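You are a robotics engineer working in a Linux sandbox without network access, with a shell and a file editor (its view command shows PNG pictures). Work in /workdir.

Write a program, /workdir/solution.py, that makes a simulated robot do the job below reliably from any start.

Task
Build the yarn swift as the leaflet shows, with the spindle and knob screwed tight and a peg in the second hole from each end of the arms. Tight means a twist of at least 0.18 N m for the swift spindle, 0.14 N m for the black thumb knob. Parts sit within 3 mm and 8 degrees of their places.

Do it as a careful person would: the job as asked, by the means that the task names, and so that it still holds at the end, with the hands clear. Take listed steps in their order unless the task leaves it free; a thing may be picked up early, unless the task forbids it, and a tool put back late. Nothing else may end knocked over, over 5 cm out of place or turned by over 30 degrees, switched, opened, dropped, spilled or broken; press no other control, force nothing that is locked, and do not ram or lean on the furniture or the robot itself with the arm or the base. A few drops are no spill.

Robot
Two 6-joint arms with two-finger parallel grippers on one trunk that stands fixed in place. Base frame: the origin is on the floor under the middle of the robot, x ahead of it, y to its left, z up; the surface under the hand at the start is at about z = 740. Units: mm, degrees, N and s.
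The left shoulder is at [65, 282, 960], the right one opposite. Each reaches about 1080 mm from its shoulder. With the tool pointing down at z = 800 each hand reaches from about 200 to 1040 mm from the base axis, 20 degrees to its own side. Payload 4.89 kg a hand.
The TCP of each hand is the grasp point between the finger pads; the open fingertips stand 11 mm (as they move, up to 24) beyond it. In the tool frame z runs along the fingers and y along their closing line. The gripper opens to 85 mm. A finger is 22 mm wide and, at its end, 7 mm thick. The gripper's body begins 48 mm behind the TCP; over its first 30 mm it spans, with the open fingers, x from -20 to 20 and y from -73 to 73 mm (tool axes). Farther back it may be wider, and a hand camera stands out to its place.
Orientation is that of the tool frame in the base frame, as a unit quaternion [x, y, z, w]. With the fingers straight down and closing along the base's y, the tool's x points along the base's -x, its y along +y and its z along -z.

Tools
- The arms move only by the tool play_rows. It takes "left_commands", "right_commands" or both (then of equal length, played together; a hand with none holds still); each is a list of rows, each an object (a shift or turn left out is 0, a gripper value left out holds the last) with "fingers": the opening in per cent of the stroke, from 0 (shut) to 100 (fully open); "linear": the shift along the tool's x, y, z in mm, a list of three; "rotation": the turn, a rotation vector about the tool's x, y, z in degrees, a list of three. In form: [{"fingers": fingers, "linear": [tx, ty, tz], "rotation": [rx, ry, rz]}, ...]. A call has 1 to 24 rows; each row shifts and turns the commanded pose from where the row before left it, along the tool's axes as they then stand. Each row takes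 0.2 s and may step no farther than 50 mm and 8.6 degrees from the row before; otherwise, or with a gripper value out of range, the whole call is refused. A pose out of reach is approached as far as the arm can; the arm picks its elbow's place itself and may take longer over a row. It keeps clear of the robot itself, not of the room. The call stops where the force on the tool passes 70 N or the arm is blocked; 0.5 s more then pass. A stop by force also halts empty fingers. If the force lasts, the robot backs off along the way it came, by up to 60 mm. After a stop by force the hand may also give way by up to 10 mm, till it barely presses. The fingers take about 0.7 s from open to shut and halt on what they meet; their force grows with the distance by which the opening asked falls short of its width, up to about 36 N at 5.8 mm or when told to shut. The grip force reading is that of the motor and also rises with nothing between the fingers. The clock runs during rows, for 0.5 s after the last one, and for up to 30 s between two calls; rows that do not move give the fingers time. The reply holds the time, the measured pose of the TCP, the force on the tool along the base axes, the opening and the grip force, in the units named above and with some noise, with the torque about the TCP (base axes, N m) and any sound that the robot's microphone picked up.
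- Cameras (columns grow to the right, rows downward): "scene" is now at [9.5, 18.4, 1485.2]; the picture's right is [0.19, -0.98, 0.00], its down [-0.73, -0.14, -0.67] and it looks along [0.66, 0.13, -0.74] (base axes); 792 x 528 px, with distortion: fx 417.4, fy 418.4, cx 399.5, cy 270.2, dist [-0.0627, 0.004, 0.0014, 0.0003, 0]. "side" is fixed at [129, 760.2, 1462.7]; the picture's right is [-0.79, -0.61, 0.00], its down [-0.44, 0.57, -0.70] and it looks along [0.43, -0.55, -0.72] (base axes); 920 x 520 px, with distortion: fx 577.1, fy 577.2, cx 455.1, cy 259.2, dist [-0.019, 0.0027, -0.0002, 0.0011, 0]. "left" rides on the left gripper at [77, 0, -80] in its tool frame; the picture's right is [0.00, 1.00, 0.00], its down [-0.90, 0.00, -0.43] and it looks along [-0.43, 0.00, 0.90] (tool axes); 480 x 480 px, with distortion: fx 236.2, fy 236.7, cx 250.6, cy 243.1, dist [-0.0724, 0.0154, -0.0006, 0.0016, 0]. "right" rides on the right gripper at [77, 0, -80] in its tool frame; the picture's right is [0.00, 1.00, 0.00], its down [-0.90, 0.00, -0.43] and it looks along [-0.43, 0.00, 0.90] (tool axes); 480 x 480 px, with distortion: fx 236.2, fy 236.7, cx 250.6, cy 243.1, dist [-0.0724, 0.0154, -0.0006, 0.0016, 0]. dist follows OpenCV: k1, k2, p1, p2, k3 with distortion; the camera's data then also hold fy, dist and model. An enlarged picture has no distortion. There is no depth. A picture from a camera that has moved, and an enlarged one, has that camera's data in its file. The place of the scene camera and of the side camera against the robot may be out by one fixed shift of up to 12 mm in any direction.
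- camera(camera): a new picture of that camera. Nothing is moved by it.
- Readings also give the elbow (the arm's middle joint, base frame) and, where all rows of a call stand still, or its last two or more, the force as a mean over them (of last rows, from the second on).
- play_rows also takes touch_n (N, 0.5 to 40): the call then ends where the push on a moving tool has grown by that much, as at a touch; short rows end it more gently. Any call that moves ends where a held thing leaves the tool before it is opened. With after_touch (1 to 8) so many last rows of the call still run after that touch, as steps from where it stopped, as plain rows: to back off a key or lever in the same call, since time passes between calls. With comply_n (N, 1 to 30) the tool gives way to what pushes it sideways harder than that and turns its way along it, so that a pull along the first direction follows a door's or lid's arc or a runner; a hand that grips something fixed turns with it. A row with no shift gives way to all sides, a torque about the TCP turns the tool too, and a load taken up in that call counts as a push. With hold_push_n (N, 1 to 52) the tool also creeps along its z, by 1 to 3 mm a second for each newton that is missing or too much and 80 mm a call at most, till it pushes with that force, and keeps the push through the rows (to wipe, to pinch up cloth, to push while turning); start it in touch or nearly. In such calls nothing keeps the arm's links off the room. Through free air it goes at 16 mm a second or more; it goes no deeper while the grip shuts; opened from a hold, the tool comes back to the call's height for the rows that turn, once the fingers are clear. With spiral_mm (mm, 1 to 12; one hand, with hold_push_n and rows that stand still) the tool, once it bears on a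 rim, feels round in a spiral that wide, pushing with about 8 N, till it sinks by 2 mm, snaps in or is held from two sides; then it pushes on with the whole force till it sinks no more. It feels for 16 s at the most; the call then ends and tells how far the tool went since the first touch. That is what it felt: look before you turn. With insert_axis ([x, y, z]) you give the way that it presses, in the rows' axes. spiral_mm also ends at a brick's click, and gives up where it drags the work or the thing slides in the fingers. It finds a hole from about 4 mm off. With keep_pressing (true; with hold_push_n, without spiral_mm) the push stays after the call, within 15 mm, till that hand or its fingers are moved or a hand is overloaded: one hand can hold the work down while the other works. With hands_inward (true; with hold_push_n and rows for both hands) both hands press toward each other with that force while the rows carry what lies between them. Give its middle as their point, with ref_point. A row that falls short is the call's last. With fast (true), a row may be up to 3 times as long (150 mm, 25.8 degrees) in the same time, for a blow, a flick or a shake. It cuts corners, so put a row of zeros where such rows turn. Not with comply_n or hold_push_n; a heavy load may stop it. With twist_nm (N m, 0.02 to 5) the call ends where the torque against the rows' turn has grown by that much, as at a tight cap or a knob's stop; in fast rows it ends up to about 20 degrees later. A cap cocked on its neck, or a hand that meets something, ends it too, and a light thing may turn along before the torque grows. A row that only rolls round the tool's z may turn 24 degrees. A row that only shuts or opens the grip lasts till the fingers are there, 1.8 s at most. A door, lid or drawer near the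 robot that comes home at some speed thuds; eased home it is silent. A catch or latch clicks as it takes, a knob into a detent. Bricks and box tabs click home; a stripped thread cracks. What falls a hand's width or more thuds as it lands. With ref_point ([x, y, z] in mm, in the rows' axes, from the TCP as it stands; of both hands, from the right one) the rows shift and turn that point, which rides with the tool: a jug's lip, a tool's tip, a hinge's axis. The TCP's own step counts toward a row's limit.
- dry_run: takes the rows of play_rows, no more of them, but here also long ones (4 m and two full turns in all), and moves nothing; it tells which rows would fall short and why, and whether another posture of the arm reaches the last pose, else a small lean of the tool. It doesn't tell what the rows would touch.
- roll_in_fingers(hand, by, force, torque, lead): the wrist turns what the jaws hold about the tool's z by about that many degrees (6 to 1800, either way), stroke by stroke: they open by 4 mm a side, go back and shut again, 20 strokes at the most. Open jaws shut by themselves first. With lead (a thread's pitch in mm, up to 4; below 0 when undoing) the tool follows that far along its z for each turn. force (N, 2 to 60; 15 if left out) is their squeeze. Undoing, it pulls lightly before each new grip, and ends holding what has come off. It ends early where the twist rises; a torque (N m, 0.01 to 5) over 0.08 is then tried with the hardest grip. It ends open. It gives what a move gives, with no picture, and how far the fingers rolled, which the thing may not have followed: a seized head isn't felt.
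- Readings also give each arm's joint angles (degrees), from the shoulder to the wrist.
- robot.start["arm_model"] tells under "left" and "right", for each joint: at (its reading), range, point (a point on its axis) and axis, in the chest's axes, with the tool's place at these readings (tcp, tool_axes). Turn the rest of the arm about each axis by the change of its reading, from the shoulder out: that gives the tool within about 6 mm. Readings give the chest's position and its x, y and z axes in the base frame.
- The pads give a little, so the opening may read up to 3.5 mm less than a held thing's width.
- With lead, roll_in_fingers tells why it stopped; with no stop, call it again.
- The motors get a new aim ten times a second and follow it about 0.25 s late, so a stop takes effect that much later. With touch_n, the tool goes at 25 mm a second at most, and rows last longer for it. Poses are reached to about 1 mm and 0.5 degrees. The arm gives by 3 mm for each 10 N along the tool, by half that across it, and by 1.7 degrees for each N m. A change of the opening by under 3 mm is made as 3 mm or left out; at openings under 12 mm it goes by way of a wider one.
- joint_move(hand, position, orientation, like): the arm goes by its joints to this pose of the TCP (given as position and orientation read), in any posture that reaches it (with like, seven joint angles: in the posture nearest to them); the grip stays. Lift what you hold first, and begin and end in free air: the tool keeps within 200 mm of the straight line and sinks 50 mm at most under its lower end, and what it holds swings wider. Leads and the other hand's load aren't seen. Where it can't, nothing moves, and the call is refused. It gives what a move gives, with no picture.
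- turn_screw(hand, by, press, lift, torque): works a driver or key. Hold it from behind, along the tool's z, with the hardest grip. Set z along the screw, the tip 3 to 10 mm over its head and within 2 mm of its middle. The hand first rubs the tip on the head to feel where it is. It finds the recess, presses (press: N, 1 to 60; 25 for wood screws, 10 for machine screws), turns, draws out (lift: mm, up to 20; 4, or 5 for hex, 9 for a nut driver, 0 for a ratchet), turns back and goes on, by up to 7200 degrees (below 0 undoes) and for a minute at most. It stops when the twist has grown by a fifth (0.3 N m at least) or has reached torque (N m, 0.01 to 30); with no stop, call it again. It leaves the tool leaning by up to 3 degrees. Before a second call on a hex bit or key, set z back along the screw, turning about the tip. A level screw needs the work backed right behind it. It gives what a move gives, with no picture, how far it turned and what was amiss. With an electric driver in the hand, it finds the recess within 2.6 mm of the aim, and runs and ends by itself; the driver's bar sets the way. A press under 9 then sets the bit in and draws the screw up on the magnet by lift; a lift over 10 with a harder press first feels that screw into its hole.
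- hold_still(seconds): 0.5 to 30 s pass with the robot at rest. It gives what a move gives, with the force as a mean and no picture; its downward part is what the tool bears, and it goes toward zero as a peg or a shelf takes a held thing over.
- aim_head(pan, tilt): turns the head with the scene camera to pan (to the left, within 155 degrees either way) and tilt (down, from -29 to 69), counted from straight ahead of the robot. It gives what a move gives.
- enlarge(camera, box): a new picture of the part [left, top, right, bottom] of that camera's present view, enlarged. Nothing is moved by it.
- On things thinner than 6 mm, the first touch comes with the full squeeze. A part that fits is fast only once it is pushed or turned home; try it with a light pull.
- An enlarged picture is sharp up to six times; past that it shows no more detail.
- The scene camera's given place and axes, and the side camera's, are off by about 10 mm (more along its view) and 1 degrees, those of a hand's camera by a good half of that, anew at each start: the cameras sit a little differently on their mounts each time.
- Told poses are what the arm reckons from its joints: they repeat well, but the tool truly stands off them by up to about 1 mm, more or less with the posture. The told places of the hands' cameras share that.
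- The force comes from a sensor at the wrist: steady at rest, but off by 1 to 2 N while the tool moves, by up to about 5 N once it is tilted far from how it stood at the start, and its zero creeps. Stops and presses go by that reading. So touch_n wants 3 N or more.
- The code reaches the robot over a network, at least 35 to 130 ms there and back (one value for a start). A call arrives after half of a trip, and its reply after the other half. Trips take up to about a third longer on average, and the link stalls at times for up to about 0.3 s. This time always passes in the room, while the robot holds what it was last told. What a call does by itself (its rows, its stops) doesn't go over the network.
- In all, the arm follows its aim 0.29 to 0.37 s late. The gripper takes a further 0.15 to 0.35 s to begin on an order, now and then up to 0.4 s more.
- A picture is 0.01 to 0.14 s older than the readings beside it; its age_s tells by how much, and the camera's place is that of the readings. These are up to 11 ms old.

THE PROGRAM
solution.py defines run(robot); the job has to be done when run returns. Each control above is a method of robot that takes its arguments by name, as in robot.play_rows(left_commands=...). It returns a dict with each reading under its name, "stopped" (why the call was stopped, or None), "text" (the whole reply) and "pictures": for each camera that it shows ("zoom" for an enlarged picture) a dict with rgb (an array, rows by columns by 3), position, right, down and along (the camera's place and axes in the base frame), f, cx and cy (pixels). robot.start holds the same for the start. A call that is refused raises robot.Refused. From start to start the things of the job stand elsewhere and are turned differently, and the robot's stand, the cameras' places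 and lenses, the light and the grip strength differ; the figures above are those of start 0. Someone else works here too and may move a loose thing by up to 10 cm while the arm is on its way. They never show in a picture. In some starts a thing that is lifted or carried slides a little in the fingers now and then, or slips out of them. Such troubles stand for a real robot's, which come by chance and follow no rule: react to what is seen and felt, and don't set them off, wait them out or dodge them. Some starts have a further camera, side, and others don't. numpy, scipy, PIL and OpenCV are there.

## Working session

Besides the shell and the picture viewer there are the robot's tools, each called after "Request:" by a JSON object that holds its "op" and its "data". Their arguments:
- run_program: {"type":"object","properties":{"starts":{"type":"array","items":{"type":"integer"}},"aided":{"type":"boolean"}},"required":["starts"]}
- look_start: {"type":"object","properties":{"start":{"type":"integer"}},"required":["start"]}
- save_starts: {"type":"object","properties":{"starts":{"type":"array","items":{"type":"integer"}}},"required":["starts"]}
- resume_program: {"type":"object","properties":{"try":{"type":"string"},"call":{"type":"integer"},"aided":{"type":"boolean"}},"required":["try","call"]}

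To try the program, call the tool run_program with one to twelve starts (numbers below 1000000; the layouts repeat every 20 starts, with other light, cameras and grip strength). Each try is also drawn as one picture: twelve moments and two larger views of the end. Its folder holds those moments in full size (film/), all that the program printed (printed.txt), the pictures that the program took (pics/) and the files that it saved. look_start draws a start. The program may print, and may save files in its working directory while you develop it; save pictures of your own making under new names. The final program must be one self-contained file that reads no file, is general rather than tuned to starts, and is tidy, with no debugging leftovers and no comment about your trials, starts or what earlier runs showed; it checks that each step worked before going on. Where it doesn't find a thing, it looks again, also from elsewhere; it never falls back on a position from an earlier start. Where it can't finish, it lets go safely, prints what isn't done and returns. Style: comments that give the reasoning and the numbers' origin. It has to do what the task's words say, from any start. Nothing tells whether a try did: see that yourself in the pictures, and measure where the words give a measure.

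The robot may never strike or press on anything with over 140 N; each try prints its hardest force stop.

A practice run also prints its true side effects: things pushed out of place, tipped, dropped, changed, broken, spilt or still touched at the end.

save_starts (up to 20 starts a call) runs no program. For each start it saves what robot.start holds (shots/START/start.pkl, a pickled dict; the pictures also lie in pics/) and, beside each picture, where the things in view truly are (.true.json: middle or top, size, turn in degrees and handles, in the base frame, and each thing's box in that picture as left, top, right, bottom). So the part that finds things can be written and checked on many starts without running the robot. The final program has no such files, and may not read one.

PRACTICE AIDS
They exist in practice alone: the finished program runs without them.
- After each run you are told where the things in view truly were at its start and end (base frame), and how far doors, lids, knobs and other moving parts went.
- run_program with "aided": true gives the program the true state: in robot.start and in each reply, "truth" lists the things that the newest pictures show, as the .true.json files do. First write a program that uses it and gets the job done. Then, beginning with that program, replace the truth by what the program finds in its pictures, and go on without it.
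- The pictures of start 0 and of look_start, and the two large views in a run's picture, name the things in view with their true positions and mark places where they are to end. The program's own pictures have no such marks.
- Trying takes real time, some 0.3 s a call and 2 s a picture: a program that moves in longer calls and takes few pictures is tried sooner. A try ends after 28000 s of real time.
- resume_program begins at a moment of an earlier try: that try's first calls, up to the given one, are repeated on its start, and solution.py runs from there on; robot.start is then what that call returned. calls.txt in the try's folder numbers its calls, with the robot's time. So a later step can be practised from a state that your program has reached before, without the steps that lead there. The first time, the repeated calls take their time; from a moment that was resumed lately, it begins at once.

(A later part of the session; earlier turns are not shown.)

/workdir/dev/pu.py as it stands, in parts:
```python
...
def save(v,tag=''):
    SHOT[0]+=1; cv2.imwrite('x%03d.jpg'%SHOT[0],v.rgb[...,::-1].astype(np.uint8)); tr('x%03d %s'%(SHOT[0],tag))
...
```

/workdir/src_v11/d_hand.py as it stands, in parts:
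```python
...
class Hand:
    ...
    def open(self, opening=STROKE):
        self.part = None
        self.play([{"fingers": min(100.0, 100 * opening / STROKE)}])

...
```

```bash
cd /workdir && grep -n -B14 -A14 "no grasp" runs/057_start176/log.txt | cut -c1-220 | head -80; python -c "
from PIL import Image
d='runs/062_start216/pics/'
n=['502_right','505_right','508_right','510_zoom','517_right','520_right','524_right','526_zoom','555_right','558_right','560_zoom','566_zoom']
W=Image.new('RGB',(4*400,3*400))
for i,k in enumerate(n): W.paste(Image.open(d+k+'.png').resize((400,400)),(i%4*400,i//4*400))
W.save('dev/look216.png')
"
```

```text
295- 813.4 c499   fit#115 measure_disc brass washer q 0.14 [650.9  42.1 753.7] tilt 90.0 yaw 40.5 d [ 9.   3.4 -1.3] | ERR [7.3 4.  9.7] tilt 0
296- 813.4 c499   fit#116 measure_disc brass washer q 0.19 [647.9  43.6 751.9] tilt 90.0 yaw 59.3 d [ 4.4  6.5 -3.1] | ERR [3.2 6.4 7.9] tilt 0
297- 813.4 c499   fit#117 measure_disc brass washer q 0.07 [647.   44.9 751.8] tilt 90.0 yaw 85.3 d [ 1.3  8.5 -3.2] | ERR [0.3 8.4 7.8] tilt 0
298- 813.4 c499   fit#118 measure_disc brass washer q 0.13 [648.1  46.6 752.7] tilt 90.0 yaw 131.1 d [ 0.2  9.6 -2.3] | ERR [-1.8  9.   8.7] tilt 0
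299- 813.4 c499   fit#119 measure_disc brass washer q 0.10 [651.3  39.1 751.9] tilt 90.0 yaw 148.3 d [ 1.7  0.4 -3.1] | ERR [0.5 0.5 7.9] tilt 0
300- 813.4 c499   fit#120 measure_disc brass washer q 0.15 [650.5  42.5 753.4] tilt 90.0 yaw -173.0 d [ 0.3  1.6 -1.6] | ERR [-0.9  0.9  9.4] tilt 0
301- 813.4 c499   fit#121 measure_disc brass washer q 0.17 [650.4  41.5 753.7] tilt 90.0 yaw -157.5 d [ 0.8 -1.7 -1.3] | ERR [-0.8 -1.2  9.7] tilt 0
302- 813.4 c499   fit#122 measure_disc brass washer q 0.11 [651.4  43.6 751.3] tilt 90.0 yaw -116.5 d [ 3.4 -1.2 -3.7] | ERR [ 2.4 -1.4  7.3] tilt 0
303- 813.4 c499   fit#123 measure_disc brass washer q 0.06 [652.8  45.1 753.2] tilt 90.0 yaw -90.0 d [ 7.1 -0.4 -1.8] | ERR [ 5.8 -0.4  9.2] tilt 0
304- 813.4 c499   fit#124 measure_disc brass washer q 0.13 [647.7  40.7 752. ] tilt 90.0 yaw -56.1 d [ 4.2 -4.1 -3. ] | ERR [ 3.2 -4.   8. ] tilt 0
305- 813.4 c499   fit#125 measure_disc brass washer q 0.18 [649.1  40.  751.7] tilt 90.0 yaw -28.7 d [ 7.2 -3.2 -3.3] | ERR [ 6.  -3.2  7.7] tilt 0
306- 813.4 c499   fit#126 measure_disc brass washer q 0.16 [650.7  42.7 752.1] tilt 96.3 yaw -13.6 d [-0.2  0.3 -1.4] | ERR [8.1 0.7 7.6] tilt 0
307- 813.4 c499   fit#127 measure_disc brass washer q 0.19 [647.9  43.5 751.7] tilt 90.6 yaw 58.7 d [ 0.  -0.  -0.2] | ERR [3.3 6.4 7.6] tilt 0
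308- 813.4 c499   fit#128 measure_disc brass washer q 0.18 [649.   39.8 751.7] tilt 91.4 yaw -27.3 d [-0.  -0.2  0.1] | ERR [ 6.  -3.3  7.6] tilt 0
309: 813.4 c499   no grasp right brass washer [646.5  41.1 740. ] tilt 0.0 yaw 0.0
310- 813.4 c499   grasp right brass washer [646.5  41.1 740. ] tilt 0.0 yaw 0.0 tool yaw -0 pitch 45 open 32 room 1.9
311- 813.4 c499   grasp left brass washer [646.5  41.1 740. ] tilt 0.0 yaw 0.0 tool yaw -0 pitch 45 open 32 room 1.9
312- 813.4 c499   grasp left dark arm [569.   51.3 811. ] tilt 0.0 yaw 43.0 tool yaw 43 pitch 0 open 46 room 3.0
313- 813.4 c499   grasp right dark arm [569.   51.3 811. ] tilt 0.0 yaw 43.0 tool yaw 43 pitch 0 open 46 room 3.0
314- 838.5 c505   shut w 34.0 [609.6  88.7 836.3]
315- 854.4 c510   MOVED 0 [-80.   0.   0.]
316- 868.3 c516     spot peg 800 ['0.86@709,-251', '0.86@710,-176', '0.84@709,-325', '0.84@629,-325', '0.68@640,-353']
317- 868.3 c516     spot brass washer 748 []
318- 868.3 c516     spot thumb knob 753 ['0.18@620,-170', '0.17@700,-321', '0.16@700,-174', '0.16@700,-247']
319- 868.3 c516   survey#129 right [ 557.3   53.6 1067.3]
320- 868.3 c516     spot brass washer lying []
321- 868.3 c516     spot brass washer 770 []
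322- 868.3 c516     spot brass washer 800 []
323- 868.3 c516     spot brass washer 830 []
```

View /workdir/dev/look216.png

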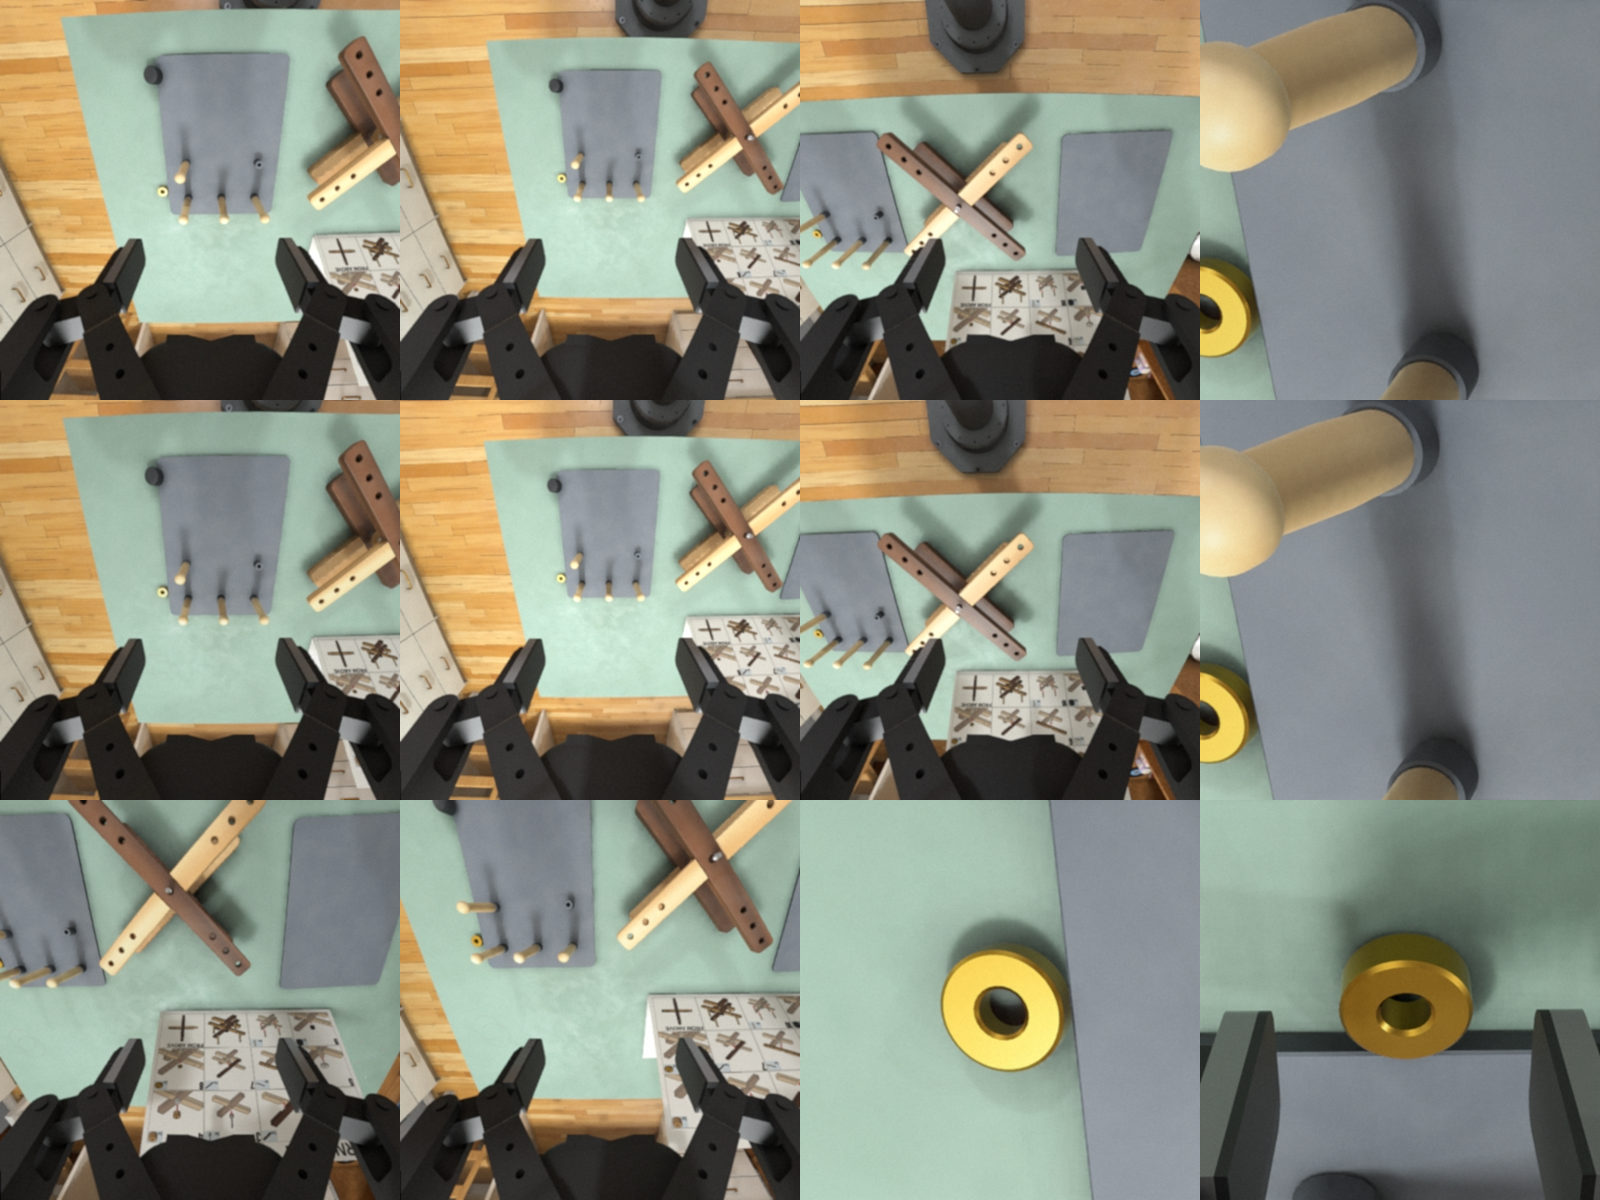

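```bash
cd /workdir && cat src/c_vision.py; cat runs/062_start216/pics/502_right.json; grep -n "WASHER" src/b_parts.py
```

```text
# -------------------------------------------------------------------- vision

# Ranges of log brightness, log red/blue and log green excess, each counted
# from the green table in the same picture, which cancels exposure and cast.
COLOURS = {
    "table": ((-1.0, -0.16, -0.045), (0.5, 0.16, 0.06)),
    "board": ((-0.75, -0.12, -0.17), (-0.15, 0.12, -0.06)),
    "pale": ((-0.6, 0.26, -0.10), (0.6, 0.80, 0.02)),
    "dark": ((-1.4, 0.14, -0.22), (-0.1, 0.85, -0.11)),
    "white": ((0.02, -0.12, -0.16), (0.9, 0.16, -0.06)),
    "steel": ((-0.19, -0.12, -0.16), (0.9, 0.20, -0.06)),
    "brass": ((-1.0, 0.55, 0.02), (0.7, 2.00, 0.60)),
    "black": ((-1.7, -0.12, -0.17), (-0.55, 0.12, -0.06)),
}
FINGER_ROW = 290  # below this row of a whole picture the hand's own fingers show


class View:
    """A picture, with its camera's place corrected for the mounting error."""

    def __init__(self, picture, mount):
        self.rgb = np.asarray(picture["rgb"], np.float32)
        self.told = Pose(np.array(picture["position"], float),
                         np.column_stack([picture[k] for k in ("right", "down", "along")]))
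        self.focal = np.array([picture["f"], picture.get("fy", picture["f"])], np.float32)
        self.centre = np.array([picture["cx"], picture["cy"]], np.float32)
        self.dist = [float(k) for k in picture.get("dist", [0.0] * 5)]
        self.fields, self.masks = {}, {}
        self.correct(mount)

    def correct(self, mount):
        self.camera = self.told @ Pose(mount[:3], turn(mount[3:]))

    def pixels(self, q):
        """Pixels of points given in the camera's own axes (OpenCV lens model)."""
        k1, k2, p1, p2 = self.dist[:4]
        depth = np.maximum(q[..., 2], 1.0)
        a, b = q[..., 0] / depth, q[..., 1] / depth
        r = np.minimum(a * a + b * b, 4.0)
        k = 1 + r * (k1 + k2 * r)
        return (self.centre[0] + self.focal[0] * (a * k + 2 * p1 * a * b + p2 * (r + 2 * a * a)),
                self.centre[1] + self.focal[1] * (b * k + 2 * p2 * a * b + p1 * (r + 2 * b * b)))

    def project(self, points):
        return self.pixels((points - self.camera.p) @ self.camera.R)

    def shows(self, points):
        """Whether all those points lie in the free part of a whole picture."""
        u, v = self.project(points)
        return bool(np.all((0 < u) & (u < self.rgb.shape[1]) & (0 < v) & (v < FINGER_ROW)))

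    def place(self, local, places, axes):
        """Pixels of a part's points for a whole stack of trial poses."""
        axes = (self.camera.R.T @ axes).astype(np.float32)
        places = ((places - self.camera.p) @ self.camera.R).astype(np.float32)
        return self.pixels(places[:, None] + local.astype(np.float32) @ axes.transpose(0, 2, 1))

    def edges(self, blur):
        """Edge direction as (cos, sin) of twice the gradient's angle.

        Dividing by the strongest gradient nearby makes faint and bold edges
        count alike and peak on the edge itself; the floor, a multiple of the
        median, keeps the grain of the picture from counting as an edge.
        """
        blur = max(0.7, round(blur * 4) / 4)
        if blur not in self.fields:
            image = cv2.GaussianBlur(np.sqrt(self.rgb), (0, 0), blur)
            # Dark wood differs from the grey board in hue more than in brightness.
            image -= 0.75 * image.mean(2, keepdims=True)
            gx, gy = (cv2.Sobel(image, cv2.CV_32F, *order) for order in ((1, 0), (0, 1)))
            xx, xy, yy = ((a * b).sum(2) for a, b in ((gx, gx), (gx, gy), (gy, gy)))
            reach = 2 * int(1.5 * blur + 0.5) + 1
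            scale = cv2.dilate(xx + yy, np.ones((reach, reach))) + 4 * np.median(xx + yy) + 1e-3
            self.fields[blur] = np.dstack([xx - yy, 2 * xy]) / scale[..., None]
        return self.fields[blur]

    def mask(self, colour):
        """1 where a whole picture shows that colour within the table's outline."""
        if not self.masks:
            red, green, blue = cv2.split(np.log(cv2.GaussianBlur(self.rgb, (0, 0), 0.9) + 8))
            tone = np.dstack([green, red - blue, green - (red + blue) / 2])
            greenish = (tone[..., 2] > 0.07) & (red < green + 0.03) & (green > 4.2)
            if greenish.any():
                tone -= np.median(tone[greenish], axis=0)
            found = {name: cv2.inRange(tone, *limits) // 255 for name, limits in COLOURS.items()}
            table = cv2.morphologyEx(found["table"], cv2.MORPH_OPEN, np.ones((9, 9)))
            within = np.zeros_like(table)
            if table.any():
                cv2.fillConvexPoly(within, cv2.convexHull(cv2.findNonZero(table)), 1)
            within[FINGER_ROW:] = 0
            self.masks = {name: (m * within).astype(np.float32) for name, m in found.items()}
            self.masks["unseen"] = 1 - within.astype(np.float32)
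        return self.masks[colour]

    def blank(self, part, pose):
        """Takes a thing that is accounted for out of the mask of its colour."""
        points = pose.points(part.body())
        if ((points - self.camera.p) @ self.camera.axis).min() > 10:
            hull = cv2.convexHull(np.column_stack(self.project(points)).round().astype(np.int32))
            for colour in ("white", "steel") if part is RING else (part.colour,):  # those two ranges overlap
                cv2.fillConvexPoly(self.mask(colour), hull, 0)


def look_up(image, pixels):
    """Bilinear values of an image at 2-D arrays of pixels; 0 outside it."""
    u, v = (np.asarray(c, np.float32) for c in pixels)
    step = 30000  # remap takes no more rows than 32767
    return np.concatenate([cv2.remap(image, u[i:i + step], v[i:i + step], cv2.INTER_LINEAR)
                           for i in range(0, len(u), step)])


def facing(view, places, axes):
    """The same poses, each spun about its z so that x points at the camera."""
    up = axes[:, :, 2]
    side = unit(np.cross(up, view.camera.p - places + 1e-3 * X))
    return np.stack([np.cross(side, up), side, up], axis=2)


def visible_outline(part, view, pose):
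    """The part's outline, less what the part itself hides."""
    if part.round:
        pose = Pose(pose.p, facing(view, pose.p[None], pose.R[None])[0])
    elif pose.roll:
        double, frame = part.rolled(pose.roll)
        outline = visible_outline(double, view, pose @ frame)
        return np.hstack([frame.points(outline[:, :3]), outline[:, 3:] @ frame.R.T])
    eye = pose.inverse().points(view.camera.p)
    outline = part.outline(eye)
    sights = outline[:, None, :3] + unit(eye - outline[:, None, :3]) * np.arange(1, 70, 1.0)[:, None]
    hidden = part.contains(sights).any(1)
    return outline if hidden.all() else outline[~hidden]


def edge_match(part, outline, view, places, axes, blurs):
    """For each trial pose and outline point, how well a picture edge runs there.

    blurs are in mm on the part.  Also tells which points lie in the picture.
    """
    if part.round:
        axes = facing(view, places, axes)
    u, v = view.place(outline[:, :3], places, axes)
    du, dv = view.place(outline[:, :3] + outline[:, 3:], places, axes)
    du, dv = du - u, dv - v
    per_mm = view.focal[0] / np.linalg.norm((places + axes @ Z * part.height / 2).mean(0) - view.camera.p)
    field = sum(look_up(view.edges(b * per_mm), (u, v)) for b in blurs) / len(blurs)
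    match = (field[..., 0] * (dv * dv - du * du) - field[..., 1] * 2 * du * dv) / (du * du + dv * dv + 1e-6)
    rows, columns = view.rgb.shape[:2]
    return np.maximum(match, 0), (u > 0) & (u < columns - 1) & (v > 0) & (v < rows - 1)


def quality_of(part, view, pose):
    """The mean match of the outline in one picture, from 0 to 1."""
    match, seen = edge_match(part, visible_outline(part, view, pose), view, pose.p[None], pose.R[None], (0.6,))
    return float(match[seen].sum() / max(seen.sum(), 0.4 * seen.size))


def colour_match(part, view, places, axes):
    """Share of the part that has its colour, less that of its surroundings."""
    lying = tilt_of(axes[0, :, 2]) > 45
    if part.round:
        axes = facing(view, places, axes)
    own, around = (view.place(local, places, axes) for local in part.patches(lying))
    inside, outside = (look_up(view.mask(part.colour), pixels).mean(1) for pixels in (own, around))
    if part.colour == "black":  # it shines in places, and its shadow is black too
        return 0.5 + 0.5 * inside - 0.15 * outside
    if lying:  # a strip of the leaflet, cut off by the mask's rim, is no part
        outside += look_up(view.mask("unseen"), around).mean(1)
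    return inside - (1.2 if lying and part is SPINDLE else 0.7) * outside


def evolve(score, trials, keep, rounds):
    """Differential evolution from the best of many trials; best first."""
    values = score(trials)
    order = np.argsort(-values)[:keep]
    trials, values = trials[order], values[order]
    for _ in range(rounds):
        leaders = trials[RANDOM.integers(keep // 6, size=keep)]
        a, b = trials[RANDOM.integers(keep, size=(2, keep))]
        bred = trials + 0.6 * (leaders - trials) + RANDOM.uniform(0.3, 0.9, (keep, 1)) * (a - b)
        new = score(bred)
        trials, values = np.where((new > values)[:, None], bred, trials), np.maximum(new, values)
        order = np.argsort(-values)
        trials, values = trials[order], values[order]
    return trials


def fit(part, views, guess, spread, frame=None, effort=2500):
    """The pose near `guess` whose outline best lies on the pictures' edges.

    spread gives the range of three shifts and three turns along the axes of
    `frame` (the top of the part, if left out); zero holds one fixed.  Returns
    the pose and its quality: the mean match, from 0 to 1, in the worst view.
    """
    frame = frame or guess.moved(Z * part.height)
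    spread, body = np.array(spread, float), part.body().astype(np.float32)

    def poses(trials):
        moves = trials * spread
        turns = turn(moves[:, 3:] @ frame.R.T)
        return frame.p + moves[:, :3] @ frame.R.T + turns @ (guess.p - frame.p), turns @ guess.R

    def best(trials):
        return Pose(*(stack[0] for stack in poses(trials[:1])))

    def scorer(near, blurs):
        outlines = [visible_outline(part, view, near) for view in views]

        def score(trials):
            places, axes = poses(trials)
            match = sum(edge_match(part, outline, view, places, axes, blurs)[0].mean(1)
                        for outline, view in zip(outlines, views))
            # A weak pull toward the guess settles what the views leave open.
            beyond = np.maximum(np.abs(trials) - 1, 0).sum(1)
            # Only a shadow, which has much the same outline, lies in the table.
            sunk = np.maximum(TABLE - 2 - places[:, 2] - (axes[:, 2].astype(np.float32) @ body.T).min(1), 0)
            return match / len(views) - 0.02 * (trials ** 2).sum(1) - beyond - 0.05 * sunk
        return score

    free = spread > 0
    # Wide edges first, to find the right basin; then sharp ones, for precision.
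    trials = evolve(scorer(guess, (1.5, 0.6)), RANDOM.uniform(-1, 1, (effort, 6)) * free, 96, 20)
    sharp = scorer(best(trials), (0.6, 0.3))
    pose = best(evolve(sharp, trials[:30].repeat(10, 0) + RANDOM.normal(0, 0.05, (300, 6)) * free, 60, 25))
    return pose, min(quality_of(part, view, pose) for view in views)


def candidates(part, view, level, lying, count):
    """Likely poses of a part with its middle at height `level`, from a grid search."""
    step = 4.0 if not part.round else 3.0 if lying and part.tall else 2.0
    x, y = np.meshgrid(np.arange(-480, 480, step), np.arange(-480, 480, step))
    # The grid is that of the coloured stretch's middle; only places with the colour close by are worth a test.
    anchor = part.patches(lying)[0][:, 2].mean()
    grid = np.column_stack([x.ravel(), y.ravel(), np.zeros(x.size)])
    grid += at_height(view.camera.p, level if lying else level + anchor - part.height / 2)
    near = cv2.dilate(view.mask(part.colour), np.ones((7, 7)))
    grid = grid[look_up(near, view.project(grid[:, None]))[:, 0] > 0.5]
    if not len(grid):
        return []
    if lying:
        turns = [turn(Z * yaw) @ turn(Y * 90) for yaw in (range(0, 360, 4) if part.tall else range(0, 180, 20))]
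    else:
        turns = [turn(Z * yaw) for yaw in ([0] if part.round else range(-90, 90, 3))]
    outline = visible_outline(part, view, Pose(at_height(view.camera.p, level) + X * 100 * (not lying), turns[0]))

    def score(R):
        places, axes = grid - R[:, 2] * anchor, np.tile(R, (len(grid), 1, 1))
        match = colour_match(part, view, places, axes)
        if part.round and (part is SPINDLE or not lying):  # shadows blur a small part's colour, but not its rim
            match *= 2 * edge_match(part, outline, view, places, axes, (1.5,))[0].mean(1)
        return match

    scores = np.array([score(R) for R in turns])
    best, axes = scores.max(0), np.array(turns)[scores.argmax(0)]
    places = grid - axes[:, :, 2] * anchor
    found = []
    while len(found) < count and best.max() > 0.2:
        k = best.argmax()
        found.append(Pose(places[k], axes[k]))
        best[np.linalg.norm(places - places[k], axis=1) < 30] = 0
    return found


def spot(part, view, level, spread, lying=False, count=4):
    """Sightings of a part in one whole picture as (merit, pose), best first."""
    found = []
    for guess in candidates(part, view, level, lying, count):
        if lying:
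            pose, quality = fit(part.bare, [view], guess, spread, middle(part, guess), effort=1200)
        else:
            pose, quality = fit(part, [view], guess, spread, effort=600)
        found.append((quality * float(colour_match(part, view, pose.p[None], pose.R[None])[0]), pose))
    return sorted(found, key=lambda pair: -pair[0])


def best_of(fits):
    return max(fits, key=lambda pair: pair[1])


# Each of the next three gives the pose and quality of a loose part.  One that
# has fallen may lie in any way; otherwise it at most leans over a board's edge.

def measure_bar(part, views, guess, fallen):
    level = upright(middle(part, guess).p - Z * part.height / 2, guess.yaw)
    fits = [fit(part, views, level, (10, 10, 9, 15, 5, 4), effort=5000)]
    if not fallen:
        return fits[0]
    fits += [fit(part, views, about_middle(part, guess, X * roll), (14, 16, 23, 20, 10, 4), middle(part, guess), 15000)
             for roll in (0, 25, -25, 180, 90, 65, 115)]
    pose, quality = best_of(fits)
    # Its notch and the depth of its middle hole tell which face is up.
    return max((pose, about_middle(part, pose, X * 180)),
               key=lambda way: sum(quality_of(part, view, way) for view in views)), quality


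def measure_tall(part, views, guess, fallen):
    if guess.tilt > 45:
        ways = [on_side(part, middle(part, guess).p, heading(guess.axis) + back) for back in (0, 180, 0, 180)]
        return best_of(fit(part.bare, views, way, (16, 12, 16, 10, 24, 0), middle(part, way), 8000) for way in ways)
    straight = fit(part, views, guess, (10, 10, 9, 0, 0, 0))
    # A knock can leave it jammed askew in its socket; but a lying peg passes for that with up to 0.5.
    askew = fit(part, views, straight[0], (5, 5, 8, 20, 20, 0), effort=8000)
    least = max(straight[1] + 0.12, 0.55 if part is PEG else 0)
    return askew if askew[1] > least and askew[0].p[2] > TABLE + 3 else straight


def measure_disc(part, views, guess, fallen):
    centre, lean = middle(part, guess).p, (12, 12, 8, 30, 30, 0)
    # What was sighted may be its shadow, so the ground round about is searched too.
    ground = upright(at_height(centre, TABLE + 3))
    starts = [upright(centre - Z * part.height / 2), fit(part, views, ground, (24, 24, 6, 0, 0, 0), effort=6000)[0]]
    fits = [fit(part, views, start, lean, effort=5000) for start in starts]
    if not fallen:
        return best_of(fits)
    if guess.tilt < 45:  # on top of something
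        fits += [fit(part, views, guess, (16, 18, 22, 35, 35, 0), middle(part, guess), 15000) for _ in range(2)]
    if part is KNOB:  # on its head
        fits += [fit(part, views, about_middle(part, start, X * 180), spread, effort=6000)
                 for start, spread in ((best_of(fits)[0], lean), (ground, (24, 24, 6, 0, 0, 0)))]
    ways = [on_side(part, ground.p + Z * part.width / 2, angle) for angle in range(0, 360, 30)]
    lying = [fit(part.bare, views, way, (5, 26, 26, 18, 0, 0), middle(part, way), 8000) for way in ways]
    lying += [fit(part.bare, views, way, (5, 3, 3, 10, 20, 0), middle(part, way), 4000)
              for way, _ in sorted(lying, key=lambda pair: -pair[1])[:3]]
    pose, quality = best_of(fits + lying)
    # Only the knob has a right way up.
    return about_middle(part, pose, X * 180) if pose.tilt > 90 and part is not KNOB else pose, quality


def solve_mount(views, marks, height, doubt):
    """The camera's mounting error from sightings of one point.

    marks are that point's pixels in the views; its height is known to within
    `doubt`.  The priors are the errors that the robot's description gives:
    about 6 mm and 0.6 degrees.  Returns the mount, the point and each view's
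    leftover error in mm.
    """
    def misses(values):
        result = []
        for view, mark in zip(views, marks):
            view.correct(values[:6])
            scale = np.linalg.norm(values[6:] - view.camera.p) / view.focal[0]
            result.append((np.array(view.project(values[6:])) - mark) * scale)
        return np.array(result)

    def residuals(values):
        return np.r_[misses(values).ravel() / 0.2, values[:3] / 6, values[3:6] / 0.6, (values[8] - height) / doubt]

    start = np.r_[np.zeros(6), at_height(views[0].told.p, height)]
    values = least_squares(residuals, least_squares(residuals, start).x, loss="soft_l1").x
    return values[:6], values[6:], np.linalg.norm(misses(values), axis=1)

{"position": [529.3, -275.4, 1149.8], "right": [0.0087, 1.0, 0.0007], "down": [0.9021, -0.0081, 0.4314], "along": [0.4314, -0.0031, -0.9022], "f": 236.2, "cx": 250.6, "cy": 243.1, "fy": 236.7, "dist": [-0.0724, 0.0154, -0.0006, 0.0016, 0], "model": "radial", "age_s": 0.035}152:WASHER = Round("brass washer", "brass", 24, 9, [(11.9, 8.1), (11.1, 9), (4.4, 8.1), (5.3, 9), (11.9, 0.9)],
```

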